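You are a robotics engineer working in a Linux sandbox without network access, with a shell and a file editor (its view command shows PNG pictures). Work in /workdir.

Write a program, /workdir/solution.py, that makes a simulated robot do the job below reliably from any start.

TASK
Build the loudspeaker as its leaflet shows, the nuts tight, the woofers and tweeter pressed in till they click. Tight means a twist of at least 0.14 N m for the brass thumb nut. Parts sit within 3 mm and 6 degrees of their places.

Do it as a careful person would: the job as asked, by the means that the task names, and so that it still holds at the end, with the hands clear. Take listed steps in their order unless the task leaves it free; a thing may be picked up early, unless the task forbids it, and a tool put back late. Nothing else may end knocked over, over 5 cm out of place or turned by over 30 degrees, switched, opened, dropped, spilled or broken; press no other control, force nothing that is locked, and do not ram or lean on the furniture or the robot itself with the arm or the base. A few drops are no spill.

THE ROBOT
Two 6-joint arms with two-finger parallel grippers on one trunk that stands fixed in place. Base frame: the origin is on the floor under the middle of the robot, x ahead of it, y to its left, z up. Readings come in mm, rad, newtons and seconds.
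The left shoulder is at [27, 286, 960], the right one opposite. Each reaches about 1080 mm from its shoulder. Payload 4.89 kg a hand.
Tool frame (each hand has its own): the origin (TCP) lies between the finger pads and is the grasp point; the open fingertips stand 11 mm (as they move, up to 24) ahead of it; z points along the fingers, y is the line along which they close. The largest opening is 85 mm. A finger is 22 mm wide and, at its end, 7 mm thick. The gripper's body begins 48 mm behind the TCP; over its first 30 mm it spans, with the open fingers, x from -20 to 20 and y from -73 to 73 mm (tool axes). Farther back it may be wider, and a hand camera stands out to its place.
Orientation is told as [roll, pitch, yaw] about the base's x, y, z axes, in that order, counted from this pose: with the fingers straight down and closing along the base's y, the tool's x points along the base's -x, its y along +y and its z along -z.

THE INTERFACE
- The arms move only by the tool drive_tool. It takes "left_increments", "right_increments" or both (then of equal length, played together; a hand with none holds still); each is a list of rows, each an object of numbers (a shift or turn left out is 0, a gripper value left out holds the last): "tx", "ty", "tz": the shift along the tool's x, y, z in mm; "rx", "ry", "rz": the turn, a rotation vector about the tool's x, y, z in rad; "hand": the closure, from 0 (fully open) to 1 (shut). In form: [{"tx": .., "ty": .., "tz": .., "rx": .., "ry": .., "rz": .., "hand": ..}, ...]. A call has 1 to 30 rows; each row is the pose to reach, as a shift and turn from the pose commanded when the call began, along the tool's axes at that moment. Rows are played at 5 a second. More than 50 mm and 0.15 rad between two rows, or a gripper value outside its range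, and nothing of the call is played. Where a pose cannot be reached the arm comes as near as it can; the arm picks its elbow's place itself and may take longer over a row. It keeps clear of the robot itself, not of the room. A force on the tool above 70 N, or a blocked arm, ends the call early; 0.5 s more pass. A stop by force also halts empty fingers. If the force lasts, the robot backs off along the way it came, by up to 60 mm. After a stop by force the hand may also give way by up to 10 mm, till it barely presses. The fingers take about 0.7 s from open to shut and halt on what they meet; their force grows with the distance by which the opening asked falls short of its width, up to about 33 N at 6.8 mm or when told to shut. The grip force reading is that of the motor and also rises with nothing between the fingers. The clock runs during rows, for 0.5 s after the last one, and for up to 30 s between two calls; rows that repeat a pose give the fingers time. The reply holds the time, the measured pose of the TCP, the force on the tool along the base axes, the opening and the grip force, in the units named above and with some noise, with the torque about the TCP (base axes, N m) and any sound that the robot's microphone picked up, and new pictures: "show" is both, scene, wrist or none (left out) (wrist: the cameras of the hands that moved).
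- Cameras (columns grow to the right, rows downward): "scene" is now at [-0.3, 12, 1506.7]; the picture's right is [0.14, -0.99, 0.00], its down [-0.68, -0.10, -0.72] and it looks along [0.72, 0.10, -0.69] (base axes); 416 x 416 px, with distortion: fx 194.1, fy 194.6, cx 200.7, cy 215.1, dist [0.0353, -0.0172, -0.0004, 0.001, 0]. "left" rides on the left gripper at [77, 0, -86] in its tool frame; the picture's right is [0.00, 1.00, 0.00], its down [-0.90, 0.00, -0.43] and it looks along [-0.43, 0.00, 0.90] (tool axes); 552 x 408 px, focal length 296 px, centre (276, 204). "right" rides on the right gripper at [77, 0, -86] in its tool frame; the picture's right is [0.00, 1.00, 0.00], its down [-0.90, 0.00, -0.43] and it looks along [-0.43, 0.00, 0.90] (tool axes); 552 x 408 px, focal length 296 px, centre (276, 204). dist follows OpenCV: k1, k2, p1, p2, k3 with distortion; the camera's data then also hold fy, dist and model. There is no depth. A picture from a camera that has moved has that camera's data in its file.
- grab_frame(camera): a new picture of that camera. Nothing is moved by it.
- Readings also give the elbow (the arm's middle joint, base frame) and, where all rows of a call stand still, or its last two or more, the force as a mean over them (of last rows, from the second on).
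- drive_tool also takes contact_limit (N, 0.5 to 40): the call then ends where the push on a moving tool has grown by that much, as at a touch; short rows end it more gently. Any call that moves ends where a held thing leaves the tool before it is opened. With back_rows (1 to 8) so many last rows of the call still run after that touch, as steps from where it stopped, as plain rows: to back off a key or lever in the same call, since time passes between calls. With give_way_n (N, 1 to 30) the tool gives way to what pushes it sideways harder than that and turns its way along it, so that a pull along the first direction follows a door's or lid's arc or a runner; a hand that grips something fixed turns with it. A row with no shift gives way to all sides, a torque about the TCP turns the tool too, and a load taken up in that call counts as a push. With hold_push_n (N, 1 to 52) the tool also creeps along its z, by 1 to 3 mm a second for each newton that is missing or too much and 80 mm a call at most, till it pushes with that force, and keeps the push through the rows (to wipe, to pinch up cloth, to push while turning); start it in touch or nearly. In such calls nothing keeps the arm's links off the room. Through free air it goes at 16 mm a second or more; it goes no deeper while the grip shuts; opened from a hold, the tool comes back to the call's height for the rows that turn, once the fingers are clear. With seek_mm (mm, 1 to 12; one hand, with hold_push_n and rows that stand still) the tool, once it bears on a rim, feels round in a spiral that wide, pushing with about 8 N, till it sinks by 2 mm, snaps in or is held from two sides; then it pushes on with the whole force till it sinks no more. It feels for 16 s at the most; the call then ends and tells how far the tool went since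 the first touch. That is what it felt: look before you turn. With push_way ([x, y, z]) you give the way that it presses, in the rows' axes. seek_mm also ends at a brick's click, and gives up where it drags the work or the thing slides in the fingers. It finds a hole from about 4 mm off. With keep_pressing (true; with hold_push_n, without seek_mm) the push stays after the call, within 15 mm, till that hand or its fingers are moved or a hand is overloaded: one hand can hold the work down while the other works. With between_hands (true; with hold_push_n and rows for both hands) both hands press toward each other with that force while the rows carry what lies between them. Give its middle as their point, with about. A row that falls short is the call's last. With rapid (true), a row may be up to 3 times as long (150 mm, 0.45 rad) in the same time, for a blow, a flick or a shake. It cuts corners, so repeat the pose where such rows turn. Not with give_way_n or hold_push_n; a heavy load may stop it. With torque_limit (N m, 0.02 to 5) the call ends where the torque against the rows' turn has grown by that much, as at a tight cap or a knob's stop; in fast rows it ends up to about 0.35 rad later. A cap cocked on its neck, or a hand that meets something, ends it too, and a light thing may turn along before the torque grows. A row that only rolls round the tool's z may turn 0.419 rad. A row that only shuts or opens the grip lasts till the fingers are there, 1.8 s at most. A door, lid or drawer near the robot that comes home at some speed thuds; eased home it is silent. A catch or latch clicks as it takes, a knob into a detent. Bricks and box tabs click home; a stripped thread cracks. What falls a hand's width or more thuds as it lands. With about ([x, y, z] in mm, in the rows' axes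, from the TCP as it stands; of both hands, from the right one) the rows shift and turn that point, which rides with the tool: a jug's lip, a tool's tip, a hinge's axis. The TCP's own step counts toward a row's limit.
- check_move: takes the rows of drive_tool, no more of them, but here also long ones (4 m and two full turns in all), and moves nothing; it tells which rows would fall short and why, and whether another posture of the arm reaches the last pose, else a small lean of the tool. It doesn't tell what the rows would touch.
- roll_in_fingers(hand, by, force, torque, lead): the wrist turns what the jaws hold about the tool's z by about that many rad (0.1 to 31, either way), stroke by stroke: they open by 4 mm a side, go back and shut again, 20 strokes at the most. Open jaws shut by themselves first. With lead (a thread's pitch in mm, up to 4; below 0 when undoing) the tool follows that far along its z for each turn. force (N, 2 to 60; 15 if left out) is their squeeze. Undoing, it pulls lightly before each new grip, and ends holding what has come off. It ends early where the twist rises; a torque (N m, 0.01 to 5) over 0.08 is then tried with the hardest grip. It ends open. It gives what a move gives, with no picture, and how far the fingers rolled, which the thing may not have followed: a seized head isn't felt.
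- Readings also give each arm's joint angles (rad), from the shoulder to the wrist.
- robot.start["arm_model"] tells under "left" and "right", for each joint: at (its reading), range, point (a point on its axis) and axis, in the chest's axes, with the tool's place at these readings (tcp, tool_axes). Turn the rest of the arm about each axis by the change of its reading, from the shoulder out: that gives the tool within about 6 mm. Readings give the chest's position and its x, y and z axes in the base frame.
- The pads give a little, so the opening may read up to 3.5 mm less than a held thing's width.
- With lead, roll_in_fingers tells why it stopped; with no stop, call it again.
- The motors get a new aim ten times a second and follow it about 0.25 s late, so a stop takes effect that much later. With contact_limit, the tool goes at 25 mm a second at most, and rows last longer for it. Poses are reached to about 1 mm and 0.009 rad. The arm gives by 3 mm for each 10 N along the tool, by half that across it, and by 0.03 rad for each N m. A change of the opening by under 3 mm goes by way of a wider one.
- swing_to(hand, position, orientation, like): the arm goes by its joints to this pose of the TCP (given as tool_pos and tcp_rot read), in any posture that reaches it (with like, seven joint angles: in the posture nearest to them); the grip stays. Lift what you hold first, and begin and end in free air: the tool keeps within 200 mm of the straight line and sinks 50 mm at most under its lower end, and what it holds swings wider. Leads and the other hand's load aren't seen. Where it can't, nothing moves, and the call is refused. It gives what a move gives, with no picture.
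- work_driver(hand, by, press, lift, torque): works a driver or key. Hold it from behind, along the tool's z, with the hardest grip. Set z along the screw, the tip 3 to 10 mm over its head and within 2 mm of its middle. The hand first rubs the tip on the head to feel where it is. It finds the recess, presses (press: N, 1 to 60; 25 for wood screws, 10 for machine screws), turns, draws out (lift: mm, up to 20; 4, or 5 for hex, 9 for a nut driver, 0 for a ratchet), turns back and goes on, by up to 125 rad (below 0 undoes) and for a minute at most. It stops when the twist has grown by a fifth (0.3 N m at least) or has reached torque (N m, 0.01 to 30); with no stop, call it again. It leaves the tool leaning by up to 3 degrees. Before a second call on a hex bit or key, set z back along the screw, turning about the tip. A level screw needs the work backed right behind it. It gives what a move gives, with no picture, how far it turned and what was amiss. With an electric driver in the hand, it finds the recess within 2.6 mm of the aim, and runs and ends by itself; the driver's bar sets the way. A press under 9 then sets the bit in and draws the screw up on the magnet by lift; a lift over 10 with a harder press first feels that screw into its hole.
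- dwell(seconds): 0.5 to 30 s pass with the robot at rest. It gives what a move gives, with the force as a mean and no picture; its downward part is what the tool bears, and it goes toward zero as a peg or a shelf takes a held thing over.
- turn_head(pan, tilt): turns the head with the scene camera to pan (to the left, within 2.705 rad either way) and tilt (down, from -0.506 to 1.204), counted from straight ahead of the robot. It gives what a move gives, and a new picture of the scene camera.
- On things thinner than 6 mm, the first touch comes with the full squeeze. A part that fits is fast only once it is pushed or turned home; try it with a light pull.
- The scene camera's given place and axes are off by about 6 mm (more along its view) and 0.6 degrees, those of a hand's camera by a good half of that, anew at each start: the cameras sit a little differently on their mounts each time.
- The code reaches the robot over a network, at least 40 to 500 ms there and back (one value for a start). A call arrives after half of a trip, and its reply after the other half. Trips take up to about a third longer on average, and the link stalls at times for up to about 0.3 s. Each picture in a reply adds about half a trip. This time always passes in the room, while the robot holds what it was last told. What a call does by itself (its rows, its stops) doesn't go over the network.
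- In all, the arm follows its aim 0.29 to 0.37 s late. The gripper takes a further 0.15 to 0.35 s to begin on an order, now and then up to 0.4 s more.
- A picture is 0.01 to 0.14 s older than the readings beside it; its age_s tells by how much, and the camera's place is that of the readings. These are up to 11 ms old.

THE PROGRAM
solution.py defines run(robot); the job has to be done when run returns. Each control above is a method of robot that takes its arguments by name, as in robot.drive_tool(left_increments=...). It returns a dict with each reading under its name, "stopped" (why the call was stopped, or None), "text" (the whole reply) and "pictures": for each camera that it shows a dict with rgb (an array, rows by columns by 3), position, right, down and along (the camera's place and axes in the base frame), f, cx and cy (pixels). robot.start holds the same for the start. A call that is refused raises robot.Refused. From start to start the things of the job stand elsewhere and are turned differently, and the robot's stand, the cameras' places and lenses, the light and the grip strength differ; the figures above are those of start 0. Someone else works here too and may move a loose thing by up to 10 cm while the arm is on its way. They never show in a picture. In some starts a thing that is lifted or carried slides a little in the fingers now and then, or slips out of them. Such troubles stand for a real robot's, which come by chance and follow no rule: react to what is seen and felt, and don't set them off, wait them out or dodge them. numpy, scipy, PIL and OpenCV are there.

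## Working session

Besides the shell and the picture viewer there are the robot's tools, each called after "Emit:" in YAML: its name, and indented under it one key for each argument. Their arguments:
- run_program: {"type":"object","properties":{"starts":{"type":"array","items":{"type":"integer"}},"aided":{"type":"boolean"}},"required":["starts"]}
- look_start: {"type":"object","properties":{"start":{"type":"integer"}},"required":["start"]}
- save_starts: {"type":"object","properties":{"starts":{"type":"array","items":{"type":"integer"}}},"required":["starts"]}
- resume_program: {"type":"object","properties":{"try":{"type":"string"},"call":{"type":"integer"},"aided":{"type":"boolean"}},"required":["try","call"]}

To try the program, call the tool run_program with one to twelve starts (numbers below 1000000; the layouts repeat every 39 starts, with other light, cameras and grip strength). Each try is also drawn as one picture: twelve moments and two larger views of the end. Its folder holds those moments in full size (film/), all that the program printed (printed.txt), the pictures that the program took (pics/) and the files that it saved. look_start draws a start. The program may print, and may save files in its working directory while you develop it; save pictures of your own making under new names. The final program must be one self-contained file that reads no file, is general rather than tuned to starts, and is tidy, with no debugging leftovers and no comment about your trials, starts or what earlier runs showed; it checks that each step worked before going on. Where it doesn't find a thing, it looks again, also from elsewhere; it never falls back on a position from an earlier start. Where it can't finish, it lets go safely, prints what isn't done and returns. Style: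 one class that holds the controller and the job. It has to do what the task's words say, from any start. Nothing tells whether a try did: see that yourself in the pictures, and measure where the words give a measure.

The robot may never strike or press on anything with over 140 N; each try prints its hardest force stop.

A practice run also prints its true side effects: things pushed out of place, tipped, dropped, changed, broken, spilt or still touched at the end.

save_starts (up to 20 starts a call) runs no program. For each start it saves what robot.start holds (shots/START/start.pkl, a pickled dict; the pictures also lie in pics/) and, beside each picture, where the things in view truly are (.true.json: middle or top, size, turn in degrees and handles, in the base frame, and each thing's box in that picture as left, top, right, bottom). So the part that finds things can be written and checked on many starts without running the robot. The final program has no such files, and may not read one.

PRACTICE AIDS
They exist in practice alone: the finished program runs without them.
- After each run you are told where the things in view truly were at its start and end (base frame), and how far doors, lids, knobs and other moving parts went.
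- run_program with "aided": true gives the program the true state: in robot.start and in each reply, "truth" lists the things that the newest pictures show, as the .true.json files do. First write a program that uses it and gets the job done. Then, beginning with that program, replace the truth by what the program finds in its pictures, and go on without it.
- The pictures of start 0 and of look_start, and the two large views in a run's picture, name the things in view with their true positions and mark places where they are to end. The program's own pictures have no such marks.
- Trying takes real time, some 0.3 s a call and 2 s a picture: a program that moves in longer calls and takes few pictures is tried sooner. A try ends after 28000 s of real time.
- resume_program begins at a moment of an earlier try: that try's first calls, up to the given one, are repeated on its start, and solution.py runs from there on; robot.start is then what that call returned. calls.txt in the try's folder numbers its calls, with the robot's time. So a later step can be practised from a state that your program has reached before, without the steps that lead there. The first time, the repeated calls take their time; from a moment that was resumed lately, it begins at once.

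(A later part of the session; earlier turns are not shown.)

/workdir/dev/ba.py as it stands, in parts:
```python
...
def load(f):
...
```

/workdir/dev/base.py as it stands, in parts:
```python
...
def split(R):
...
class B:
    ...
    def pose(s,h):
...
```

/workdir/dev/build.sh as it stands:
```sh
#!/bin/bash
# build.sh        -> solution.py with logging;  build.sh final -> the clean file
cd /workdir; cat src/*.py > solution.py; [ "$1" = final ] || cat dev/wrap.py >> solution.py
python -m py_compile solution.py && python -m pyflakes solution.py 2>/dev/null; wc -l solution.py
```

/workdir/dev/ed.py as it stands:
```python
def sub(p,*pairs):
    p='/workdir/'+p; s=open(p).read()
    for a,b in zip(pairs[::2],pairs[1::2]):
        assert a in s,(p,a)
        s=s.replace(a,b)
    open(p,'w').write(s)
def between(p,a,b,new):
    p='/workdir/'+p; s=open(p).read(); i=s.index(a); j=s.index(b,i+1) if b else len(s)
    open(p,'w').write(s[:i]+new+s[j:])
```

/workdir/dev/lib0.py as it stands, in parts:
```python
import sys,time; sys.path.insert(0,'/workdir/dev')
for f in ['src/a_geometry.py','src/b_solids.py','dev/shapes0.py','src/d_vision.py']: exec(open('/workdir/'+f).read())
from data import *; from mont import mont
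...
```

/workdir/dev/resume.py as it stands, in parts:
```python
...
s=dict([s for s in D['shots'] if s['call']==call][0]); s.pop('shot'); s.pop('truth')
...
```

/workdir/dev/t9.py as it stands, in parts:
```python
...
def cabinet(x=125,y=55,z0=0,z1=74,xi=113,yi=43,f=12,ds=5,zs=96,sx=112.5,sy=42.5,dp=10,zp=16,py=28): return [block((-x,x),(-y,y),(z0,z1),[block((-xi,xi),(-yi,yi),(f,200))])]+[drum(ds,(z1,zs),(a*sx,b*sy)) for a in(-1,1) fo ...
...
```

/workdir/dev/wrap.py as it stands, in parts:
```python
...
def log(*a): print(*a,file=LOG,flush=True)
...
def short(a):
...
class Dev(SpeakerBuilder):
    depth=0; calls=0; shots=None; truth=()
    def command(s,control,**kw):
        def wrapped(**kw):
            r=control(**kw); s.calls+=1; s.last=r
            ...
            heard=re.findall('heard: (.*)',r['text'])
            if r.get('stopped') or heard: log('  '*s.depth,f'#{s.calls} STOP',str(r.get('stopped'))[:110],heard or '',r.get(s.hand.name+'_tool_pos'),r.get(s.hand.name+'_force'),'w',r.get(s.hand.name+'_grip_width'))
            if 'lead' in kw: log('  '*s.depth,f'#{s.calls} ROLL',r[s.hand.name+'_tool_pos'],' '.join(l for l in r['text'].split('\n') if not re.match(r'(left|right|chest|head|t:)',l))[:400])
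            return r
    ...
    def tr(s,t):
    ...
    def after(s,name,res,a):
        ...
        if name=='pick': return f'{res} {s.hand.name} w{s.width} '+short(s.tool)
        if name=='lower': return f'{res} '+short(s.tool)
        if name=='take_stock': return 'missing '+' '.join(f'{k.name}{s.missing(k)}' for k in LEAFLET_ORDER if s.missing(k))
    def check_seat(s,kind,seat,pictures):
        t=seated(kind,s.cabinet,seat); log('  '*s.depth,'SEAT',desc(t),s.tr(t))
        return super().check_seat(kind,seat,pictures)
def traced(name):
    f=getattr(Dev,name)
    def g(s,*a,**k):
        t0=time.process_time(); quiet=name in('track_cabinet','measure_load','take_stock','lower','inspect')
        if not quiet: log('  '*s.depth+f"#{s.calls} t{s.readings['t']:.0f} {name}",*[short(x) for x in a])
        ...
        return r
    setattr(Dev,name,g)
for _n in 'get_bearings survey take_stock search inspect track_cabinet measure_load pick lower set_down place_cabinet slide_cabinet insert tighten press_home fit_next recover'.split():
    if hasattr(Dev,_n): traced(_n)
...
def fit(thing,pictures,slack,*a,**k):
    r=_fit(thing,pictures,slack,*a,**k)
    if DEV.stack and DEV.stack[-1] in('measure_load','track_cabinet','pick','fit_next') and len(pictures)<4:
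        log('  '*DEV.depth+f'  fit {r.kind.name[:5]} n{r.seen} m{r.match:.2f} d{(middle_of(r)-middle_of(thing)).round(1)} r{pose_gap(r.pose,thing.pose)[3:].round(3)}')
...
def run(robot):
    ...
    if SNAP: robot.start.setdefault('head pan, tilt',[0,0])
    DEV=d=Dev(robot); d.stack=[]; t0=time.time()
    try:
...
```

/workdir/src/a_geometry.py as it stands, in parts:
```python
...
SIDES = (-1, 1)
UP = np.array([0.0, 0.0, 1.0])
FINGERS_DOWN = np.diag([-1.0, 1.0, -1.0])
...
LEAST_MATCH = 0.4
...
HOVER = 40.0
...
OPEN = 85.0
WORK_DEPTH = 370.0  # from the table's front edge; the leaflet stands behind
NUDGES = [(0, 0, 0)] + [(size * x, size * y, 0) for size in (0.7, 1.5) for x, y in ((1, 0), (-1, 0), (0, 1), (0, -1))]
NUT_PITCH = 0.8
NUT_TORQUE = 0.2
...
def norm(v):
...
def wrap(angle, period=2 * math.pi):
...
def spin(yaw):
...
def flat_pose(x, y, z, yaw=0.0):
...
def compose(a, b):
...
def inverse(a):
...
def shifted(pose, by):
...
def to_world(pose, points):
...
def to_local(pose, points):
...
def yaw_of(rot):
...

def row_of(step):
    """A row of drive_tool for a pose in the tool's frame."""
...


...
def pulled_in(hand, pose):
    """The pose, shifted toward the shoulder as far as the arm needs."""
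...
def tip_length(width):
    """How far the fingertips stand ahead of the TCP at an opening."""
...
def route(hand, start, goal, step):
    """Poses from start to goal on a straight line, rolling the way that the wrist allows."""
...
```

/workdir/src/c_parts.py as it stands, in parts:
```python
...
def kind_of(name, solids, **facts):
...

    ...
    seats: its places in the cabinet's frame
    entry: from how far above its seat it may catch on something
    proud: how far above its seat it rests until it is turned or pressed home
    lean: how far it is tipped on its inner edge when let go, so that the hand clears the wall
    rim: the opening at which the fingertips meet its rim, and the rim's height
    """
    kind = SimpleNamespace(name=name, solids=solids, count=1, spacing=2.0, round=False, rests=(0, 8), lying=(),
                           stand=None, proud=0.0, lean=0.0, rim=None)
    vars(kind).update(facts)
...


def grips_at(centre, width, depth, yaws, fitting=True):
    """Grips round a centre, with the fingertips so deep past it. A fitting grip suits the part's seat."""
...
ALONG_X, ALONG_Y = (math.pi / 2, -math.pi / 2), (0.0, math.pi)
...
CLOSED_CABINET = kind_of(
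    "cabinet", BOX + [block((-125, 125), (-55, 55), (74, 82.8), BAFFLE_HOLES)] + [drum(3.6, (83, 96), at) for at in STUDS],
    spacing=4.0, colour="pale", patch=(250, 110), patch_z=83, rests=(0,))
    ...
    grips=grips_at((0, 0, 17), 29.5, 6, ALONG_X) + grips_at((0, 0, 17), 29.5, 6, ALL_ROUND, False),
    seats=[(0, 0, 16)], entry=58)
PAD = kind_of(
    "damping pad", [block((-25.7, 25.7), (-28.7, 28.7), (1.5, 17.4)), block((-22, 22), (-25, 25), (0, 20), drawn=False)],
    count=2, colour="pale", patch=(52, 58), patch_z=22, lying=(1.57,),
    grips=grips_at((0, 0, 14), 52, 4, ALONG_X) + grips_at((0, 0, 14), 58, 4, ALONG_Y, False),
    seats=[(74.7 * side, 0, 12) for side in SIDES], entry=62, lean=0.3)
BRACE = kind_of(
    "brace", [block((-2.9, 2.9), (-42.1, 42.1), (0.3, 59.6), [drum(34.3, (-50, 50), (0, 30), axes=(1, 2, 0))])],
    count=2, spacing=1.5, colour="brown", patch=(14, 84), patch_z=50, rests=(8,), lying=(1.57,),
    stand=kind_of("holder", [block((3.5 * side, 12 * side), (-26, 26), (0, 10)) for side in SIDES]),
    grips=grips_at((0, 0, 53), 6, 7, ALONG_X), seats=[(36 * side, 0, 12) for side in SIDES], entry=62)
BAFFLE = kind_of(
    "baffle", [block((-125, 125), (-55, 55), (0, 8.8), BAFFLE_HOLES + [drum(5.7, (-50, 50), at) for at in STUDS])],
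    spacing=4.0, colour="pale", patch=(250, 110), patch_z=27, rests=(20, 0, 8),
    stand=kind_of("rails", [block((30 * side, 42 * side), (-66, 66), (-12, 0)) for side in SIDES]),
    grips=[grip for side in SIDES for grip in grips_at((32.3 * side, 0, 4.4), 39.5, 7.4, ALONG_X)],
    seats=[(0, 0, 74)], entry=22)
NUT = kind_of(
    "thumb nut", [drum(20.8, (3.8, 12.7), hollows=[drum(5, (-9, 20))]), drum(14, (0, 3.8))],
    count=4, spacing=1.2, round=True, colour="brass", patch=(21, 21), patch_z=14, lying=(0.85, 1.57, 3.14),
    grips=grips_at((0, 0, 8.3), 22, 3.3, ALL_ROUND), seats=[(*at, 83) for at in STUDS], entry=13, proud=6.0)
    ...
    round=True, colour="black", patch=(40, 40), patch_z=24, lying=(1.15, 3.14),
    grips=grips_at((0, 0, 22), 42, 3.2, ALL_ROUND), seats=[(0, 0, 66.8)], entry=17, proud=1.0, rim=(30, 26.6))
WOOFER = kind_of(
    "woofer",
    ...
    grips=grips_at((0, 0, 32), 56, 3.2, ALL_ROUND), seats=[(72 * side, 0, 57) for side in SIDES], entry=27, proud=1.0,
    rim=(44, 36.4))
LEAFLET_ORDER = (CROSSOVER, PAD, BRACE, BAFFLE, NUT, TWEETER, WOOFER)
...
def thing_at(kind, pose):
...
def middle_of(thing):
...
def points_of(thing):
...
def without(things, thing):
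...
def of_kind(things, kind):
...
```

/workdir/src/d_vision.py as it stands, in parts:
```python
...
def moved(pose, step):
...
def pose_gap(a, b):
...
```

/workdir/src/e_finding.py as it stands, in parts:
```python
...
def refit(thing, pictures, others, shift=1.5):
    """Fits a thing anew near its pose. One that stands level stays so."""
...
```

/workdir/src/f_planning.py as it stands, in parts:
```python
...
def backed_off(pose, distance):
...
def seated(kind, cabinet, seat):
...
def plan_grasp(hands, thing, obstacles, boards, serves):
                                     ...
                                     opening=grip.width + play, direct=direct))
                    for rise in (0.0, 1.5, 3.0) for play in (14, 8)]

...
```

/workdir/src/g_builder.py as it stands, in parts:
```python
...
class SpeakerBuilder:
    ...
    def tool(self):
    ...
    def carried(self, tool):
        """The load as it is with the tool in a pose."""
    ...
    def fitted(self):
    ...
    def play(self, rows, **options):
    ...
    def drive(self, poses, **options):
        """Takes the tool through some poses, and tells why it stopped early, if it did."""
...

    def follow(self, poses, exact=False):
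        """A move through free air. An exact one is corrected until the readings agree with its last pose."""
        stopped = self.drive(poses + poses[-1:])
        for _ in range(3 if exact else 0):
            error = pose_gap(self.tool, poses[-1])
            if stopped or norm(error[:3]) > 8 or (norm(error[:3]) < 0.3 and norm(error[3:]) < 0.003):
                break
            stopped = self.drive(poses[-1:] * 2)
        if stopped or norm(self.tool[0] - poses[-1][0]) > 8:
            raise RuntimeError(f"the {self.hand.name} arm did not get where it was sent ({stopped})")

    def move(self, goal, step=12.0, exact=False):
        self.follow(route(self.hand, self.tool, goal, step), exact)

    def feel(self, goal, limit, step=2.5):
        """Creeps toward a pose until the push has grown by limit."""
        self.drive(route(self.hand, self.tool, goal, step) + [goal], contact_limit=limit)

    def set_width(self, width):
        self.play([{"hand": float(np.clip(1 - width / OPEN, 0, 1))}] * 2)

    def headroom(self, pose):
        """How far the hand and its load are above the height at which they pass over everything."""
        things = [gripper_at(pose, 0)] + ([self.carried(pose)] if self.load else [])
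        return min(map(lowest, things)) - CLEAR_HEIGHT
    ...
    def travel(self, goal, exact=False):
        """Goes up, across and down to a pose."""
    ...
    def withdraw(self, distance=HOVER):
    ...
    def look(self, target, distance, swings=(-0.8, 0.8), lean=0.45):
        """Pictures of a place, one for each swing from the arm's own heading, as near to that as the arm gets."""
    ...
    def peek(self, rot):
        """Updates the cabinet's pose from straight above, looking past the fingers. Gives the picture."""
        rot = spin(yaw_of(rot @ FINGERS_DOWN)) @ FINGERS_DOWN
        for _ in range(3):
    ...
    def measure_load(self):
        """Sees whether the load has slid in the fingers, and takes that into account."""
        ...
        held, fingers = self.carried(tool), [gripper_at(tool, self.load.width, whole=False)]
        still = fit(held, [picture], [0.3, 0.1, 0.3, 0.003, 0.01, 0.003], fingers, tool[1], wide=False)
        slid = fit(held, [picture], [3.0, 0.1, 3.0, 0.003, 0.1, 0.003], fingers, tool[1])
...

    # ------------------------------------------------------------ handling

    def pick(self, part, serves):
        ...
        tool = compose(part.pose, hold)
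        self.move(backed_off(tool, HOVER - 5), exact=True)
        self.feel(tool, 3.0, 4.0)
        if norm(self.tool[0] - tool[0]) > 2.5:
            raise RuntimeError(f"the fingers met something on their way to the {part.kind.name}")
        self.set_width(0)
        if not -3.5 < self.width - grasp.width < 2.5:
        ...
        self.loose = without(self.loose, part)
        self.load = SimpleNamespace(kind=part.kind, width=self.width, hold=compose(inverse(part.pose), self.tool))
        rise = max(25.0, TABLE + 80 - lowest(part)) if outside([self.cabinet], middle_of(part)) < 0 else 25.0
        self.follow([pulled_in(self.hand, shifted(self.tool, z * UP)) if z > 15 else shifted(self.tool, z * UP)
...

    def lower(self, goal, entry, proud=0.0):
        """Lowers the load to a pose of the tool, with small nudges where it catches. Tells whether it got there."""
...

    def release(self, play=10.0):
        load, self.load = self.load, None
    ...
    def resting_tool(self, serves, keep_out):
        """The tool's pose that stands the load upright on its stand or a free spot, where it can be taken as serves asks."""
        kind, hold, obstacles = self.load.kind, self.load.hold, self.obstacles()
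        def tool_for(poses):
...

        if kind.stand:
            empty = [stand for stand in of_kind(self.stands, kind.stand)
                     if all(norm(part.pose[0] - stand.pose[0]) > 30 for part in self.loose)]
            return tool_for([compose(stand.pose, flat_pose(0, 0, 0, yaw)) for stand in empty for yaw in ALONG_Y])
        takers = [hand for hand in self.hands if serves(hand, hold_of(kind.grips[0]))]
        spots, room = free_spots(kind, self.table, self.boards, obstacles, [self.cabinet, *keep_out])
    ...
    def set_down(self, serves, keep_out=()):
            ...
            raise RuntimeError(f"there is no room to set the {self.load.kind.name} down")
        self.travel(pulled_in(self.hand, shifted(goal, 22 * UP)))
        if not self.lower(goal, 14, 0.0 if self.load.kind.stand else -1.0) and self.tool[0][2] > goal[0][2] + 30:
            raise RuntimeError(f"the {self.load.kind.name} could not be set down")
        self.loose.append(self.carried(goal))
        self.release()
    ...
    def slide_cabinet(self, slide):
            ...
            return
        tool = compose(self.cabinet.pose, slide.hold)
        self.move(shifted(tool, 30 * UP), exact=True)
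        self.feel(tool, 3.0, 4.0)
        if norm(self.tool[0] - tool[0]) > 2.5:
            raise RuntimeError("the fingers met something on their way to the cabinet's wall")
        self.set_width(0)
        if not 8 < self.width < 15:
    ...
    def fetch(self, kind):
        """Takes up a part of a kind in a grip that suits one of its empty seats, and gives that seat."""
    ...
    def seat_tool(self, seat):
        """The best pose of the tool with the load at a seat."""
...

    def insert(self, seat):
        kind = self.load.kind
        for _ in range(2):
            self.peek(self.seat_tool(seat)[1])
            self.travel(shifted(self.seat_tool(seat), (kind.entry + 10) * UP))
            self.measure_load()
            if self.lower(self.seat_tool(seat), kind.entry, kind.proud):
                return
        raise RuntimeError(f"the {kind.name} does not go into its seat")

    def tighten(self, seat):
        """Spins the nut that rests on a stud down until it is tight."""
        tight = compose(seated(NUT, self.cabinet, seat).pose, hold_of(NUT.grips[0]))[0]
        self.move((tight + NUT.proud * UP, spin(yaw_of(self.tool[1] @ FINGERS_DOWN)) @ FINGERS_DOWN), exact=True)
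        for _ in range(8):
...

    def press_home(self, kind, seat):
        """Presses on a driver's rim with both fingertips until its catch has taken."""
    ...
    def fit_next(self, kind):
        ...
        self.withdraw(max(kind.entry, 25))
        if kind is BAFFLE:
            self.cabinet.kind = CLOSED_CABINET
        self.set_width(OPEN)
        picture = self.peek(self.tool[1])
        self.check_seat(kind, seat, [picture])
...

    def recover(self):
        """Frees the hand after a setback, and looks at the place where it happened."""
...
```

Emit:
resume_program:
  try: "017_start60"
  call: 122

```text
start 60: the program ran to its end; ended at 368 s after 65 calls; force stops 0; side effects: none; picture: runs/019_start60/film.png
truly, at the start (base frame, mm): speaker cabinet middle [723.0, 41.0, 788.0], turned -41.0 degrees; cabinet brace middle [620.0, 411.0, 778.0], turned 2.0 degrees; cabinet brace middle [626.0, 271.0, 778.0], turned 2.0 degrees; crossover board middle [816.0, -290.0, 760.0], turned 46.0 degrees; damping pad middle [644.0, 505.0, 754.0], turned -179.0 degrees; damping pad middle [680.0, 283.0, 758.0], turned 116.0 degrees; front baffle middle [822.0, 349.0, 764.0], turned -88.0 degrees; woofer middle [692.0, -347.0, 766.0], turned -51.0 degrees; woofer middle [889.0, -481.0, 758.0], turned -38.0 degrees; tweeter middle [630.0, -188.0, 761.0], turned 95.0 degrees; brass thumb nut middle [679.0, -507.0, 746.0], turned 99.0 degrees; brass thumb nut middle [745.0, -213.0, 754.0], turned -103.0 degrees; brass thumb nut middle [793.0, -190.0, 754.0], turned -163.0 degrees; brass thumb nut middle [908.0, -222.0, 754.0], turned 141.0 degrees; speaker panel board middle [752.0, 346.0, 750.0], turned -88.0 degrees; speaker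 parts board middle [758.0, -273.0, 744.0], turned -91.0 degrees
truly, at the end (base frame, mm): speaker cabinet middle [723.0, 41.0, 788.0], turned -41.0 degrees; cabinet brace middle [620.0, 411.0, 778.0], turned 2.0 degrees; cabinet brace middle [626.0, 271.0, 778.0], turned 2.0 degrees; crossover board middle [723.0, 40.0, 768.0], turned 140.0 degrees; damping pad middle [644.0, 505.0, 754.0], turned -179.0 degrees; damping pad middle [668.0, 87.0, 762.0], turned 138.0 degrees; front baffle middle [822.0, 349.0, 764.0], turned -88.0 degrees; tweeter middle [630.0, -188.0, 761.0], turned 95.0 degrees; speaker panel board middle [752.0, 346.0, 750.0], turned -88.0 degrees; speaker leaflet middle [1043.0, -74.0, 873.0], turned -89.0 degrees; speaker parts board middle [758.0, -273.0, 744.0], turned -91.0 degrees
```

```bash
cd /workdir; cut -c1-220 runs/019_start60/log.txt
```

```text
4 [ 0.2  0.1 -0.6  0.   0.   0. ] [ 0.2  0.1 -0.6  0.   0.   0. ] [0.2 0.1 1.6 0.  0.  0. ] [-0.7 -1.7 -1.3  1.3  1.5  0. ] [-0.7 -1.6 -1.2  0.   0.   0. ]
4 [0.6 0.2 0.2 1.3 1.5 2. ] [0.6 0.2 0.2 1.3 1.5 2. ] [-0.5 -0.7  0.3  0.   0.   0. ] [-0.   0.3 -0.4  0.   0.   2. ] [-0.1  0.3 -0.4  1.3  1.5  2. ]
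4 [ 0.   0.5 -1.2 -3.3 -3.8  2. ] [-0.1  0.6 -1.  -3.3 -3.8  2. ] [-0.3 -0.5 -0.3 -3.3 -3.8  2. ] [0.4 0.4 0.3 4.6 5.3 2. ] [0.6 0.2 0.4 4.6 5.3 2. ]
4 [ 0.7  0.1  0.4 -3.3 -3.8  2. ] [ 0.7  0.2  0.5 -3.3 -3.8  2. ] [0.1 0.3 0.6 4.6 5.3 2. ] [ 0.5 -0.7 -1.3  0.   0.  -7. ] [ 0.4 -0.7 -1.2  0.   0.  -7. ]
4 [-0.8 -0.5  0.7 -1.3 -1.5  2. ] [-0.8 -0.5  0.8 -1.3 -1.5  2. ] [-0.1 -0.5  0.   4.6  5.3 -5. ] [ 0.9  0.8  0.4 -3.3 -3.8 -5. ] [ 0.8  0.8  0.5 -3.3 -3.8 -5. ]
4 [-0.1  1.3 -0.7  3.3  3.8  1. ] [-0.1  1.2 -0.7  3.3  3.8  1. ] [-0.  -0.6  0.9 -2.  -2.3 -5. ] [ 0.5 -1.5  0.3 -2.  -2.3  3. ] [ 0.5 -1.5  0.3 -2.  -2.3  3. ]
4 [-0.4 -1.   0.1 -4.6 -5.3  5. ] [-0.5 -1.   0.  -4.6 -5.3  5. ] [ 0.4 -0.6  0.4 -4.6 -5.3 -3. ] [ 0.1  0.6 -0.8  3.3  3.8  4. ] [ 0.1  0.6 -0.7  3.3  3.8  4. ]
4 [-0.2 -0.2  0.1 -2.  -2.3  2. ] [-0.2 -0.3  0.1 -2.  -2.3  2. ] [-0.4  1.7  0.2 -2.  -2.3  2. ] [-0.  -0.4 -1.7  3.3  3.8  2. ] [-0.1 -0.4 -1.6  3.3  3.8  2. ]
END calls 187 t 368.0 real 129 cpu 1
```

```bash
cd /workdir/dev; cat > s2.py <<'E'
def snippet(s):
    h=s.hand.name
    def show(tag):
        g=pose_gap(s.tool,p0); log(tag,(g[:3]@p0[1]).round(1),(1000*g[3:]@p0[1]).round(0),s.readings[h+'_tool_pos'],s.readings[h+'_tcp_rot'],s.readings[h+'_joint angles'])
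    p0=s.tool; log(s.last['text']); show('0')
    for k in range(10): s.play([{'tx':0.3}]*2); show('tx.3')
    for k in range(3): s.play([{'tx':-1.0}]*2); show('tx-1')
    for k in range(5): s.play([{'tz':2.0}]*2); show('tz2')
    for k in range(2): s.play([{'tz':-5.0}]*2); show('tz-5')
    for k in range(8): s.play([{'rx':0.002}]*2); show('rx2')
    for k in range(2): s.play([{'rx':-0.008}]*2); show('rx-8')
    for k in range(8): s.play([{'rz':0.002}]*2); show('rz2')
    log(s.last['text'])
E
python resume.py 017_start60 122 s2.py
```

```text
1627 solution.py
```

Emit:
resume_program:
  try: "017_start60"
  call: 122

```text
start 60: the program ran to its end; ended at 313 s after 39 calls; force stops 0; side effects: none; picture: runs/020_start60/film.png
truly, at the start (base frame, mm): speaker cabinet middle [723.0, 41.0, 788.0], turned -41.0 degrees; cabinet brace middle [620.0, 411.0, 778.0], turned 2.0 degrees; cabinet brace middle [626.0, 271.0, 778.0], turned 2.0 degrees; crossover board middle [816.0, -290.0, 760.0], turned 46.0 degrees; damping pad middle [644.0, 505.0, 754.0], turned -179.0 degrees; damping pad middle [680.0, 283.0, 758.0], turned 116.0 degrees; front baffle middle [822.0, 349.0, 764.0], turned -88.0 degrees; woofer middle [692.0, -347.0, 766.0], turned -51.0 degrees; woofer middle [889.0, -481.0, 758.0], turned -38.0 degrees; tweeter middle [630.0, -188.0, 761.0], turned 95.0 degrees; brass thumb nut middle [679.0, -507.0, 746.0], turned 99.0 degrees; brass thumb nut middle [745.0, -213.0, 754.0], turned -103.0 degrees; brass thumb nut middle [793.0, -190.0, 754.0], turned -163.0 degrees; brass thumb nut middle [908.0, -222.0, 754.0], turned 141.0 degrees; speaker panel board middle [752.0, 346.0, 750.0], turned -88.0 degrees; speaker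 parts board middle [758.0, -273.0, 744.0], turned -91.0 degrees
truly, at the end (base frame, mm): speaker cabinet middle [723.0, 41.0, 788.0], turned -41.0 degrees; cabinet brace middle [620.0, 411.0, 778.0], turned 2.0 degrees; cabinet brace middle [626.0, 271.0, 778.0], turned 2.0 degrees; crossover board middle [723.0, 40.0, 768.0], turned 140.0 degrees; damping pad middle [644.0, 505.0, 754.0], turned -179.0 degrees; damping pad middle [668.0, 87.0, 762.0], turned 138.0 degrees; front baffle middle [822.0, 349.0, 764.0], turned -88.0 degrees; speaker panel board middle [752.0, 346.0, 750.0], turned -88.0 degrees; speaker leaflet middle [1043.0, -74.0, 873.0], turned -89.0 degrees; speaker parts board middle [758.0, -273.0, 744.0], turned -91.0 degrees
```

```bash
cd /workdir; cut -c1-220 runs/020_start60/log.txt | grep -v "^left\|^chest\|^head"
```

```text
t: 266.3
right_tool_pos: [754.7, 77.8, 932.0]
right_tcp_rot: [0.0, 0.0, 0.857]
right_force: [0.4, 0.2, 0.6]
right_mean force: [0.21, 0.31, 0.07]
right_ft_torque: [0.0, -0.03, -0.03]
right_grip_width: 84.6
right_grasp_force: 0.1
right_joint angles: [0.464, 0.979, 0.0, 0.651, 1.63, 1.571, -0.394]
right_elbow: [371.8, -257.0, 1197.6]
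0 [0. 0. 0.] [0. 0. 0.] [754.7, 77.8, 932.0] [0.0, 0.0, 0.857] [0.464, 0.979, 0.0, 0.651, 1.63, 1.571, -0.394]
tx.3 [0. 0. 0.] [-2. -0. -0.] [754.7, 77.8, 932.0] [0.002, 0.0, 0.857] [0.464, 0.979, 0.0, 0.651, 1.63, 1.571, -0.394]
tx.3 [0. 0. 0.] [-2. -0. -0.] [754.7, 77.8, 932.0] [0.002, 0.0, 0.857] [0.464, 0.979, 0.0, 0.651, 1.63, 1.571, -0.394]
tx.3 [-0.4 -0.5  0.7] [-2. -0. -0.] [755.3, 77.8, 931.3] [0.002, 0.0, 0.857] [0.464, 0.983, 0.0, 0.648, 1.628, 1.571, -0.394]
tx.3 [0.1 0.3 0.7] [ 0.  0. -2.] [754.4, 77.9, 931.3] [0.0, 0.0, 0.859] [0.464, 0.979, 0.0, 0.653, 1.632, 1.571, -0.394]
tx.3 [ 0.3 -0.1  1.9] [-2. -0. -0.] [754.6, 77.5, 930.1] [0.002, 0.0, 0.857] [0.464, 0.979, 0.0, 0.654, 1.634, 1.571, -0.394]
tx.3 [ 0.3 -0.1  1.8] [-2. -0. -0.] [754.6, 77.5, 930.2] [0.002, 0.0, 0.857] [0.464, 0.979, 0.0, 0.654, 1.634, 1.571, -0.394]
tx.3 [0.  0.  3.2] [0. 0. 0.] [754.7, 77.8, 928.8] [0.0, 0.0, 0.857] [0.464, 0.979, 0.0, 0.658, 1.637, 1.571, -0.394]
tx.3 [0.3 0.1 1.9] [-2. -0. -0.] [754.4, 77.6, 930.1] [0.002, 0.0, 0.857] [0.464, 0.979, 0.0, 0.654, 1.634, 1.571, -0.394]
tx.3 [ 1.2 -1.3  2. ] [0. 0. 0.] [754.9, 76.1, 930.0] [0.0, 0.0, 0.857] [0.463, 0.976, 0.0, 0.663, 1.637, 1.571, -0.396]
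tx.3 [ 1.3 -0.2  1.9] [ 0.  0. -2.] [754.0, 76.7, 930.1] [0.0, 0.0, 0.859] [0.464, 0.974, 0.0, 0.665, 1.639, 1.571, -0.394]
tx-1 [ 0.8 -0.9  2.3] [-2. -0. -0.] [754.9, 76.6, 929.7] [0.002, 0.0, 0.857] [0.463, 0.977, 0.0, 0.658, 1.635, 1.571, -0.394]
tx-1 [ 0.  -0.1  2.3] [-2.  0. -2.] [754.8, 77.7, 929.7] [0.002, 0.0, 0.859] [0.464, 0.981, 0.0, 0.654, 1.634, 1.571, -0.394]
tx-1 [-0.5 -0.7  2. ] [-1. -0. -0.] [755.6, 77.7, 930.0] [0.001, 0.0, 0.857] [0.464, 0.983, 0.0, 0.649, 1.632, 1.571, -0.394]
tz2 [-0.7 -0.8  3.7] [0. 0. 0.] [755.7, 77.8, 928.3] [0.0, 0.0, 0.857] [0.464, 0.983, 0.0, 0.653, 1.635, 1.571, -0.394]
tz2 [-1.1 -1.   6.5] [0. 0. 0.] [756.2, 78.0, 925.5] [0.0, 0.0, 0.857] [0.463, 0.986, 0.0, 0.654, 1.641, 1.571, -0.394]
tz2 [-1.  -1.2  8. ] [0. 0. 0.] [756.3, 77.8, 924.0] [0.0, 0.0, 0.857] [0.464, 0.986, 0.0, 0.658, 1.644, 1.571, -0.394]
tz2 [-1.1 -1.   9.6] [0. 0. 0.] [756.2, 78.0, 922.4] [0.0, 0.0, 0.857] [0.464, 0.986, 0.0, 0.66, 1.648, 1.571, -0.394]
tz2 [-1.7 -0.3 11.8] [ 0.  0. -2.] [756.1, 78.9, 920.2] [0.0, 0.0, 0.859] [0.464, 0.99, 0.0, 0.66, 1.649, 1.571, -0.393]
tz-5 [-1.4 -0.7  7.1] [-2. -0. -0.] [756.1, 78.4, 924.9] [0.002, 0.0, 0.857] [0.464, 0.986, 0.0, 0.654, 1.641, 1.571, -0.394]
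tz-5 [-1.4 -0.8  2.2] [0. 0. 0.] [756.2, 78.3, 929.8] [0.0, 0.0, 0.857] [0.464, 0.986, 0.0, 0.644, 1.628, 1.571, -0.394]
rx2 [-1.4 -0.8  2.2] [0. 0. 0.] [756.2, 78.3, 929.8] [0.0, 0.0, 0.857] [0.464, 0.986, 0.0, 0.644, 1.628, 1.571, -0.394]
rx2 [-2.  -0.1  1.1] [ 0.  0. -2.] [756.1, 79.2, 930.9] [0.0, 0.0, 0.859] [0.464, 0.988, 0.0, 0.637, 1.625, 1.571, -0.393]
rx2 [-2.  -0.1  1.1] [0. 0. 0.] [756.1, 79.2, 930.9] [0.0, 0.0, 0.857] [0.464, 0.988, 0.0, 0.637, 1.625, 1.571, -0.393]
rx2 [-1.2 -0.8  1.5] [ 9.  2. -2.] [756.1, 78.2, 930.5] [-0.009, 0.002, 0.859] [0.466, 0.984, 0.0, 0.646, 1.632, 1.58, -0.391]
rx2 [-1.4 -0.8  1.4] [ 9.  2. -2.] [756.2, 78.3, 930.6] [-0.009, 0.002, 0.859] [0.466, 0.984, 0.0, 0.644, 1.63, 1.58, -0.391]
rx2 [-1.9 -0.3  1.2] [ 9.  2. -2.] [756.2, 79.0, 930.8] [-0.009, 0.002, 0.859] [0.468, 0.986, 0.0, 0.641, 1.628, 1.58, -0.391]
rx2 [-2.  -0.3  1.2] [ 9.  2. -2.] [756.2, 79.1, 930.8] [-0.009, 0.002, 0.859] [0.468, 0.986, 0.0, 0.641, 1.628, 1.58, -0.391]
rx2 [-1.9 -0.2  1.2] [14. -5. -2.] [756.1, 79.1, 930.8] [-0.014, -0.005, 0.859] [0.468, 0.979, 0.0, 0.656, 1.646, 1.583, -0.389]
rx-8 [-1.8 -0.3  1.2] [ 9.  2. -2.] [756.1, 79.0, 930.8] [-0.009, 0.002, 0.859] [0.468, 0.986, 0.0, 0.642, 1.628, 1.58, -0.391]
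rx-8 [-2.  -0.4  1.1] [-5.  0. -2.] [756.3, 79.0, 930.9] [0.005, 0.0, 0.859] [0.464, 0.988, 0.0, 0.635, 1.621, 1.567, -0.394]
rz2 [-1.9 -0.3  1.2] [-3.  0. -2.] [756.2, 79.0, 930.8] [0.003, 0.0, 0.859] [0.464, 0.988, 0.0, 0.635, 1.621, 1.567, -0.394]
rz2 [-1.   0.5  1. ] [-3.  2. -2.] [755.0, 78.9, 931.0] [0.003, 0.002, 0.859] [0.464, 0.984, 0.0, 0.642, 1.625, 1.567, -0.394]
rz2 [-0.3 -0.2  1.2] [-3.  2. -2.] [755.1, 77.9, 930.8] [0.003, 0.002, 0.859] [0.463, 0.983, 0.0, 0.646, 1.627, 1.567, -0.394]
rz2 [-1.  -1.4  1. ] [-4. -0.  7.] [756.4, 77.7, 931.0] [0.004, 0.0, 0.85] [0.463, 0.986, 0.0, 0.639, 1.623, 1.567, -0.387]
rz2 [-1.1 -1.3  1. ] [-4. -0.  7.] [756.4, 77.8, 931.0] [0.004, 0.0, 0.85] [0.463, 0.986, 0.0, 0.639, 1.623, 1.567, -0.387]
rz2 [-1.1  0.4  1. ] [-4.  2.  7.] [755.1, 78.9, 931.0] [0.004, 0.002, 0.85] [0.464, 0.984, 0.0, 0.642, 1.625, 1.567, -0.386]
rz2 [-1.6 -0.3  0.8] [-4. -0.  7.] [756.0, 78.8, 931.2] [0.004, 0.0, 0.85] [0.464, 0.988, 0.0, 0.635, 1.621, 1.567, -0.386]
rz2 [-1.6 -0.3  0.9] [-4. -0.  7.] [756.0, 78.8, 931.1] [0.004, 0.0, 0.85] [0.464, 0.988, 0.0, 0.635, 1.621, 1.567, -0.386]
t: 313.2
right_tool_pos: [756.0, 78.8, 931.1]
right_tcp_rot: [0.004, 0.0, 0.85]
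right_force: [-0.6, -0.7, -0.2]
right_ft_torque: [0.01, -0.01, -0.01]
right_grip_width: 84.6
right_grasp_force: 0.0
right_joint angles: [0.464, 0.988, 0.0, 0.635, 1.621, 1.567, -0.386]
right_elbow: [373.4, -255.8, 1194.9]
right joints allow a turn about the tool's z of: [3.316, -2.618]
END calls 161 t 313.2 real 30 cpu 0
```

```bash
cd /workdir/dev; python - <<'E'
from ed import *
between('src/a_geometry.py','NUDGES =','NUT_PITCH','''NUDGES = [(0.33 * k ** 0.5 * math.cos(2.4 * k), 0.33 * k ** 0.5 * math.sin(2.4 * k), 0.3 * k ** 0.5 * math.sin(1.7 * k))
          for k in range(32)]  # a spiral of shifts, each with a turn given as the way of the part's far end
''')
sub('src/c_parts.py',
'''    entry: from how far above its seat it may catch on something
''','''    entry: from how far above its seat it passes close by something
    catch: how far above its seat it catches if it is a little off, if not at its entry
''',
'''    rim: the opening at which the fingertips meet its rim, and the rim's height
''','''    top: the opening at which the fingertips press on it, and the height at which they meet it
    clicks: whether it is held by a catch
''',
'''stand=None, proud=0.0, lean=0.0, rim=None)''','''stand=None, catch=facts.get("entry"), proud=0.0, lean=0.0, clicks=False)''',
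'''seats=[(0, 0, 16)], entry=58)''','''seats=[(0, 0, 16)], entry=58, catch=6, top=(6, 23.7))''',
'''entry=62, lean=0.3)''','''entry=62, lean=0.3, top=(14, 20))''',
'''rests=(8,), lying''','''rests=(8, 0), lying''',
'''grips_at((0, 0, 53), 6, 7, ALONG_X), seats=[(36 * side, 0, 12) for side in SIDES], entry=62)''',
'''grips_at((0, 0, 51), 6, 17, ALONG_X), seats=[(36 * side, 0, 12) for side in SIDES], entry=62, top=(0, 60))''',
'''seats=[(0, 0, 74)], entry=22)''','''seats=[(0, 0, 74)], entry=22, top=(58, 9))''',
'''entry=17, proud=1.0, rim=(30, 26.6))''','''entry=17, proud=1.0,
    top=(30, 26.6), clicks=True)''',
'''    rim=(44, 36.4))''','''    top=(44, 36.4), clicks=True)''')
sub('src/f_planning.py','for rise in (0.0, 1.5, 3.0) for play','for rise in (0.0, 1.5, 3.0, 4.5) for play')
G='src/g_builder.py'
between(G,'    def follow(','    def set_width','''    def follow(self, poses, exact=False):
        """A move through free air. An exact one is corrected if the readings are off its last pose."""
        stopped = self.drive(poses + poses[-1:])
        for _ in range(2):
            if not stopped and (1.0 if exact else 5.0) < norm(self.tool[0] - poses[-1][0]) < 30:
                stopped = self.drive(poses[-1:] * 2)
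        if stopped or norm(self.tool[0] - poses[-1][0]) > 8:
            raise RuntimeError(f"the {self.hand.name} arm did not get where it was sent")

    def move(self, goal, step=12.0, exact=False):
        self.follow(route(self.hand, self.tool, goal, step), exact)

    def feel(self, goal, limit, step=2.5, via=()):
        """Creeps toward a pose until the push has grown by limit. Tells whether it did."""
        poses = [*via, *route(self.hand, via[-1] if via else self.tool, goal, step), goal]
        return bool(self.drive(poses, contact_limit=limit))

    def close_in(self, tool, what):
        """Goes down round something that is to be gripped."""
        self.move(backed_off(tool, HOVER - 5), exact=True)
        if self.feel(tool, 3.0, 4.0) and norm(self.tool[0] - tool[0]) > 2.5:
            raise RuntimeError(f"the fingers met something on their way to the {what}")

''')
between(G,'        still = fit(held','    # ------------------------------------------------------------ handling','''        still = fit(held, [picture], [0.7, 0.1, 0.7, 0.003, 0.02, 0.003], fingers, tool[1], wide=False)
        sunk = [thing_at(held.kind, shifted(held.pose, -drop * UP)) for drop in (0, 4, 8, 12)]
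        slid = max((fit(guess, [picture], [2.5, 0.1, 2.5, 0.003, 0.1, 0.003], fingers, tool[1]) for guess in sunk),
                   key=lambda thing: thing.score)
        if slid.match > max(0.5, still.match + 0.12) and np.abs(points_of(slid) - points_of(held)).max() > 2.0:
            self.load.hold = compose(inverse(slid.pose), tool)

''')
between(G,'''        self.move(backed_off(tool, HOVER - 5), exact=True)
        self.feel(tool, 3.0, 4.0)
        if norm(self.tool[0] - tool[0]) > 2.5:
            raise RuntimeError(f"the fingers met something on their way to the {part''','        self.set_width(0)','''        self.close_in(tool, part.kind.name)
''')
sub(G,'''        self.load = SimpleNamespace(kind=part.kind, width=self.width, hold=compose(inverse(part.pose), self.tool))
''','''        off_centre = to_local(tool, self.tool[0]) * [1, 0, 1]  # the fingers have centred the part between them
        self.load = SimpleNamespace(kind=part.kind, width=self.width, hold=compose(hold, (off_centre, np.eye(3))))
''','''        self.move(shifted(tool, 30 * UP), exact=True)
        self.feel(tool, 3.0, 4.0)
        if norm(self.tool[0] - tool[0]) > 2.5:
            raise RuntimeError("the fingers met something on their way to the cabinet's wall")
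''','''        self.close_in(tool, "cabinet's wall")
''','''        tool = compose(self.cabinet.pose, slide.hold)
        self.close_in(tool, "cab''','''        self.close_in(compose(self.cabinet.pose, slide.hold), "cab''')
between(G,'    def lower(','    def release','''    def lower(self, goal):
        """Lowers the load to its seat, with small nudges where it catches. Tells whether it went in."""
        kind, part = self.load.kind, self.carried(goal)
        height = kind.entry + 13
        for x, y, way in NUDGES:
            aim = compose(compose(part.pose, flat_pose(x, y, 0, 0 if kind.round else way / kind.radius)), self.load.hold)
            bottom, above = shifted(aim, (kind.proud - 4) * UP), shifted(aim, (height + 3) * UP)
            self.feel(bottom, 2.5, 1.7, via=[shifted(self.tool, 3 * UP), above, above])
            height = self.tool[0][2] - goal[0][2]
            if height < kind.catch - 3:
                if height > kind.proud + 2:
                    self.feel(shifted(self.tool, (kind.proud - 4 - height) * UP), 7.0)
                return True
            if height > kind.catch + 3.5:
                break
        self.move(shifted(self.tool, (kind.entry + 16 - height) * UP), 6.0)
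        return False

''')
sub(G,'''        if kind.stand:
            empty = [stand for stand in of_kind(self.stands, kind.stand)
                     if all(norm(part.pose[0] - stand.pose[0]) > 30 for part in self.loose)]
            return tool_for([compose(stand.pose, flat_pose(0, 0, 0, yaw)) for stand in empty for yaw in ALONG_Y])
''','''        if kind is BAFFLE:
            return tool_for([compose(rails.pose, flat_pose(0, 0, 0, yaw))
                             for rails in of_kind(self.stands, kind.stand) for yaw in ALONG_Y])
''','on its stand or a free spot','on its rails or a free spot')
between(G,'        self.travel(pulled_in(self.hand, shifted(goal, 22 * UP)))','        self.loose.append(self.carried(goal))','''        self.travel(pulled_in(self.hand, shifted(goal, 28 * UP)))
        self.feel(shifted(goal, -5 * UP), 2.5, 1.7, via=[shifted(goal, 18 * UP)])
        if self.tool[0][2] > goal[0][2] + 18:
            raise RuntimeError(f"something is in the way of the {self.load.kind.name}")
''')
between(G,'    def insert(','    def tighten','''    def insert(self, seat):
        kind = self.load.kind
        self.peek(self.seat_tool(seat)[1])
        self.travel(shifted(self.seat_tool(seat), (kind.entry + 18) * UP))
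        self.measure_load()
        self.move(shifted(self.seat_tool(seat), (kind.entry + 15) * UP))
        if not self.lower(self.seat_tool(seat)):
            raise RuntimeError(f"the {kind.name} does not go into its seat")

''')
between(G,'    def press_home(','    def recover','''    def touch_top(self, part):
        """Sets the fingertips on a part. Gives the pose from which they came, and how far above its top they stopped."""
        opening, height = part.kind.top
        on_top = (to_world(part.pose, (0, 0, height + tip_length(opening))), upright(self.tool[1]))
        above = shifted(on_top, (part.kind.entry + 6 if part.kind is BRACE else 12) * UP)
        self.move(shifted(self.tool, (above[0][2] - self.tool[0][2]) * UP), 6.0)
        self.move(above, exact=True)
        if abs(self.width - opening) > 2:
            self.set_width(opening)
        self.feel(shifted(on_top, -7 * UP), 1.5, 1.5)
        return on_top

    def press_home(self, part):
        """Presses on a part with both fingertips until it is down, and until its catch has taken if it has one."""
        for force in (11, 14, 18, 24):
            on_top = self.touch_top(part)
            proud = self.tool[0][2] - on_top[0][2]
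            if proud < -3:
                break
            if self.sounds[-1:] == ["snap"] if part.kind.clicks else proud < 2:
                return
            self.play([{}] * 10, hold_push_n=force)
        raise RuntimeError(f"the {part.kind.name} does not go home")

    def view_seat(self, part):
        """The part as it is seen from above near the pose that it should have, or None."""
        self.set_width(OPEN)
        pictures, others = [self.peek(self.tool[1])], [self.cabinet, *self.fitted()]
        found = refit(part, pictures, others, 3.0)
        if found.match < 0.5:
            found = refit(part, self.look(middle_of(part), 230, lean=0.1), others, 5.0)
        return found if found.match > LEAST_MATCH else None

    def adjust(self, seat):
        """Drags a pad with the fingertips until it lies in its place."""
        for _ in range(6):
            pad = self.view_seat(seated(PAD, self.cabinet, seat))
            if not pad:
                raise RuntimeError("the damping pad is not seen near its place")
            place = seated(PAD, self.cabinet, seat).pose
            error = pose_gap(place, pad.pose)
            if norm(error[:3]) < 1.3 and abs(error[5]) < 0.05:
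                return
            self.travel(shifted((pad.pose[0] + 115 * UP, self.tool[1]), 0 * UP))
            self.touch_top(pad)
            goal = moved(self.tool, 1.15 * error)
            self.play([{}] * 3, hold_push_n=3.5)
            self.drive(route(self.hand, self.tool, goal, 0.7) + [goal], hold_push_n=3.5)
            self.withdraw(60)
        raise RuntimeError("the damping pad does not come to lie in its place")

    def fit_next(self, kind):
        """Fits one part of a kind, and checks that it sits as it should."""
        seat = self.fetch(kind)
        self.sounds = []
        self.insert(seat)
        self.release(7.0 if kind.lean else 10.0)
        if kind is NUT:
            self.tighten(seat)
        elif kind is not PAD:
            self.press_home(seated(kind, self.cabinet, seat))
        self.withdraw(max(kind.entry, 25))
        if kind is BAFFLE:
            self.cabinet.kind = CLOSED_CABINET
        if kind is PAD:
            self.adjust(seat)
        else:
            self.view_seat(seated(kind, self.cabinet, seat))
        self.filled.append((kind, seat))

''')
sub(G,'spin(yaw_of(self.tool[1] @ FINGERS_DOWN)) @ FINGERS_DOWN','upright(self.tool[1])','rot = spin(yaw_of(rot @ FINGERS_DOWN)) @ FINGERS_DOWN','rot = upright(rot)',
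 'shifted((pad.pose[0] + 115 * UP, self.tool[1]), 0 * UP)','(pad.pose[0] + 115 * UP, upright(self.tool[1]))',
 'Gives the pose from which they came, and how far above its top they stopped.','Gives the pose that the tool has if the part is where it is thought to be.')
sub('src/a_geometry.py','''def row_of(''','''def upright(rot):
    """A tool's rotation with the same yaw, and the fingers straight down."""
    return spin(yaw_of(rot @ FINGERS_DOWN)) @ FINGERS_DOWN


def row_of(''')
between('dev/wrap.py','    def check_seat','def traced','''    def follow(s,poses,exact=False):
        try: return super().follow(poses,exact)
        except RuntimeError as e:
            if 'get where' in str(e): log('FOLLOW',short(poses[0]),short(poses[-1]),short(s.tool),len(poses),' | '.join(l for l in s.last['text'].split('\\n') if not re.match('chest|head|'+without(s.hands,s.hand)[0].name+'_(f|g|t)',l))[:900])
            raise
''')
sub('dev/wrap.py',"        if name=='take_stock'","""        if name=='view_seat':
            if not res: return 'NONE'
            want=seated(res.kind,s.cabinet,min(res.kind.seats,key=lambda z:norm(to_world(s.cabinet.pose,z)-res.pose[0])))
            return f'{res.kind.name[:5]} m{res.match:.2f} off{((res.pose[0]-want.pose[0])@s.cabinet.pose[1]).round(1)} y{math.degrees(wrap(yaw_of(res.pose[1])-yaw_of(want.pose[1]))):.1f} vs truth'+s.tr(want)
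        if name=='touch_top': return f'proud {s.tool[0][2]-res[0][2]:.1f}'
        if name=='take_stock'""",
"'lower','inspect')","'lower','inspect','view_seat','touch_top')","fit_next recover'","fit_next recover view_seat touch_top adjust'",
"""            if r.get('stopped') or heard: log(""","""            soft='as much as was asked' in str(r.get('stopped'))
            if soft and s.stack[-1]=='lower': s.hs.append(r[s.hand.name+'_tool_pos'][2])
            if (r.get('stopped') and not soft) or heard: log(""",
"        if name=='lower': return f'{res} '+short(s.tool)","        if name=='lower': m=f'{res} stops {(np.array(s.hs)-a[0][0][2]).round(1)} end {((s.tool[0]-a[0][0])@s.cabinet.pose[1]).round(1)}'; s.hs.clear(); return m",
"depth=0; calls=0;","hs=[]; depth=0; calls=0;",
"if DEV.stack and DEV.stack[-1] in('measure_load','track_cabinet','pick','fit_next') and len(pictures)<4:","if DEV.stack and DEV.stack[-1] in('measure_load',):",
"DEV=d=Dev(robot); d.stack=[]","DEV=d=Dev(robot); d.stack=['']",
"        if name=='take_stock': return 'missing '+' '.join(","        if name=='take_stock': return ' '.join('missing '+")
E
./build.sh; cat t21.py | head -30
```

```text
1682 solution.py
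from lib import *
import json
def layout(s):
    T={}
    for c in ['scene','left','right']:
        try: d=json.load(open(f'/workdir/shots/{s}/pics/000_{c}.true.json'))
        except: continue
        for t in d['things']: T[(t['name'],tuple(t['centre']))]=t
    T=truth_things([dict(truth=list(T.values()))])
    for t in T:
        if t.kind is BOARD: t.pose=(np.array([*t.c[:2],740.]),t.pose[1]@spin(math.pi/2))
    B=of_kind(T,BOARD); baf=of_kind(T,BAFFLE)[0]; cab=of_kind(T,CABINET)[0]
    if not any(b.t['name']=='speaker panel board' for b in B): R=baf.pose[1]@spin(math.pi/2); R=R if R[0,0]>0 else R@spin(math.pi); B.append(thing_at(BOARD,(baf.pose[0]*[1,1,0]+[0,0,740]-70*R[:,0],R)))
    if len(B)<2:
        R=B[0].pose[1]; R=R if R[0,0]>0 else R@spin(math.pi); B.append(thing_at(BOARD,(B[0].pose[0]-610*R[:,1],R)))
    m=(B[0].pose[0]+B[1].pose[0])/2; table=thing_at(TABLE_TOP,flat_pose(491,380,740,.785) if s==3 else flat_pose(566+50*round((m[0]-205-566)/50),21+50*round((m[1]-21)/50),740))
    return cab,table,B, [t for t in T if t.kind is not BOARD and t.kind is not CABINET]
if __name__=='__main__':
  for s in range(39):
    cab,table,B,parts=layout(s); H=mkhands(compose(table.pose,flat_pose(0,611,0))); t0=time.time(); r=plan_slide(H,cab,table,B,parts); c0=reach_cost(H,cab.pose[0][None,:2],cab.pose[1],parts)[0]
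    out=f'{s} cab{cab.pose[0][:2]} y{math.degrees(yaw_of(cab.pose[1])):.0f} cost {c0:.1f}'
    if r:
        cab2=thing_at(CABINET,r.poses[-1]); c1=reach_cost(H,cab2.pose[0][None,:2],cab2.pose[1],parts)[0]; r2=plan_slide(H,cab2,table,B,[p for p in parts if all(p is not q for q in r.blocking)])
        out+=f' -> {c1:.1f} shift{r.shift} swing {r.swing:.2f} {r.hand.name} block {[t.kind.name[:5] for t in r.blocking]} again {r2 and (r2.shift,r2.swing)}'
    print(out,f'{time.time()-t0:.1f}s',flush=True)
```

```bash
cd /workdir/dev; python - <<'E'
from ed import *
G='src/g_builder.py'
between(G,'        above = shifted(on_top, (part.kind.entry','        return on_top','''        above, near = (shifted(on_top, rise * UP) for rise in (max(9.0, self.tool[0][2] - on_top[0][2]), 8.0))
        self.move(above, exact=True)
        if abs(self.width - opening) > 2:
            self.set_width(opening)
        self.feel(shifted(on_top, -7 * UP), 1.5, 1.5, via=route(self.hand, above, near, 4.0))
''')
sub(G,'''        if kind is NUT:
            self.tighten(seat)
        elif kind is not PAD:
''','''        if kind is NUT:
            self.tighten(seat)
        elif kind is not PAD:
            self.withdraw(kind.grips[0].depth + 18)
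''','for _ in range(6):\n            pad =','for allowed in (1.2, 1.4, 1.6, 1.9, 2.2, 2.4):\n            pad =','< 1.3 and abs(error[5]) < 0.05','< allowed and abs(error[5]) < 0.08')
sub('src/c_parts.py','top=(14, 20)','top=(6, 20)')
E
python resume.py 017_start60 177
```

```text
1682 solution.py
```

Emit:
resume_program:
  try: "017_start60"
  call: 177
  aided: true

```text
start 60: the program ran to its end; ended at 741 s after 144 calls; force stops 0; side effects: none; picture: runs/021_start60/film.png
truly, at the start (base frame, mm): speaker cabinet middle [723.0, 41.0, 788.0], turned -41.0 degrees; cabinet brace middle [620.0, 411.0, 778.0], turned 2.0 degrees; cabinet brace middle [626.0, 271.0, 778.0], turned 2.0 degrees; crossover board middle [816.0, -290.0, 760.0], turned 46.0 degrees; damping pad middle [644.0, 505.0, 754.0], turned -179.0 degrees; damping pad middle [680.0, 283.0, 758.0], turned 116.0 degrees; front baffle middle [822.0, 349.0, 764.0], turned -88.0 degrees; woofer middle [692.0, -347.0, 766.0], turned -51.0 degrees; woofer middle [889.0, -481.0, 758.0], turned -38.0 degrees; tweeter middle [630.0, -188.0, 761.0], turned 95.0 degrees; brass thumb nut middle [679.0, -507.0, 746.0], turned 99.0 degrees; brass thumb nut middle [745.0, -213.0, 754.0], turned -103.0 degrees; brass thumb nut middle [793.0, -190.0, 754.0], turned -163.0 degrees; brass thumb nut middle [908.0, -222.0, 754.0], turned 141.0 degrees; speaker panel board middle [752.0, 346.0, 750.0], turned -88.0 degrees; speaker parts board middle [758.0, -273.0, 744.0], turned -91.0 degrees
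truly, at the end (base frame, mm): speaker cabinet middle [723.0, 41.0, 788.0], turned -41.0 degrees; cabinet brace middle [620.0, 411.0, 778.0], turned 2.0 degrees; cabinet brace middle [626.0, 271.0, 778.0], turned 2.0 degrees; crossover board middle [723.0, 40.0, 768.0], turned 140.0 degrees; damping pad middle [777.0, -6.0, 762.0], turned 139.0 degrees; damping pad middle [668.0, 87.0, 762.0], turned 138.0 degrees; front baffle middle [822.0, 349.0, 764.0], turned -88.0 degrees; woofer middle [692.0, -347.0, 766.0], turned -51.0 degrees; woofer middle [889.0, -481.0, 758.0], turned -38.0 degrees; tweeter middle [630.0, -188.0, 761.0], turned 95.0 degrees; brass thumb nut middle [679.0, -507.0, 746.0], turned 99.0 degrees; brass thumb nut middle [908.0, -222.0, 754.0], turned 141.0 degrees
Setback: the damping pad is not where it was.
Setback: the damping pad is not where it was.
Setback: the fingers met something on their way to the damping pad.
Setback: the damping pad is not where it was.
Setback: the fingers met something on their way to the damping pad.
Setback: the damping pad is not where it was.
Gave up: too many setbacks. Not fitted: 1 x damping pad, 2 x brace, 1 x baffle, 4 x thumb nut, 1 x tweeter, 2 x woofer.
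```

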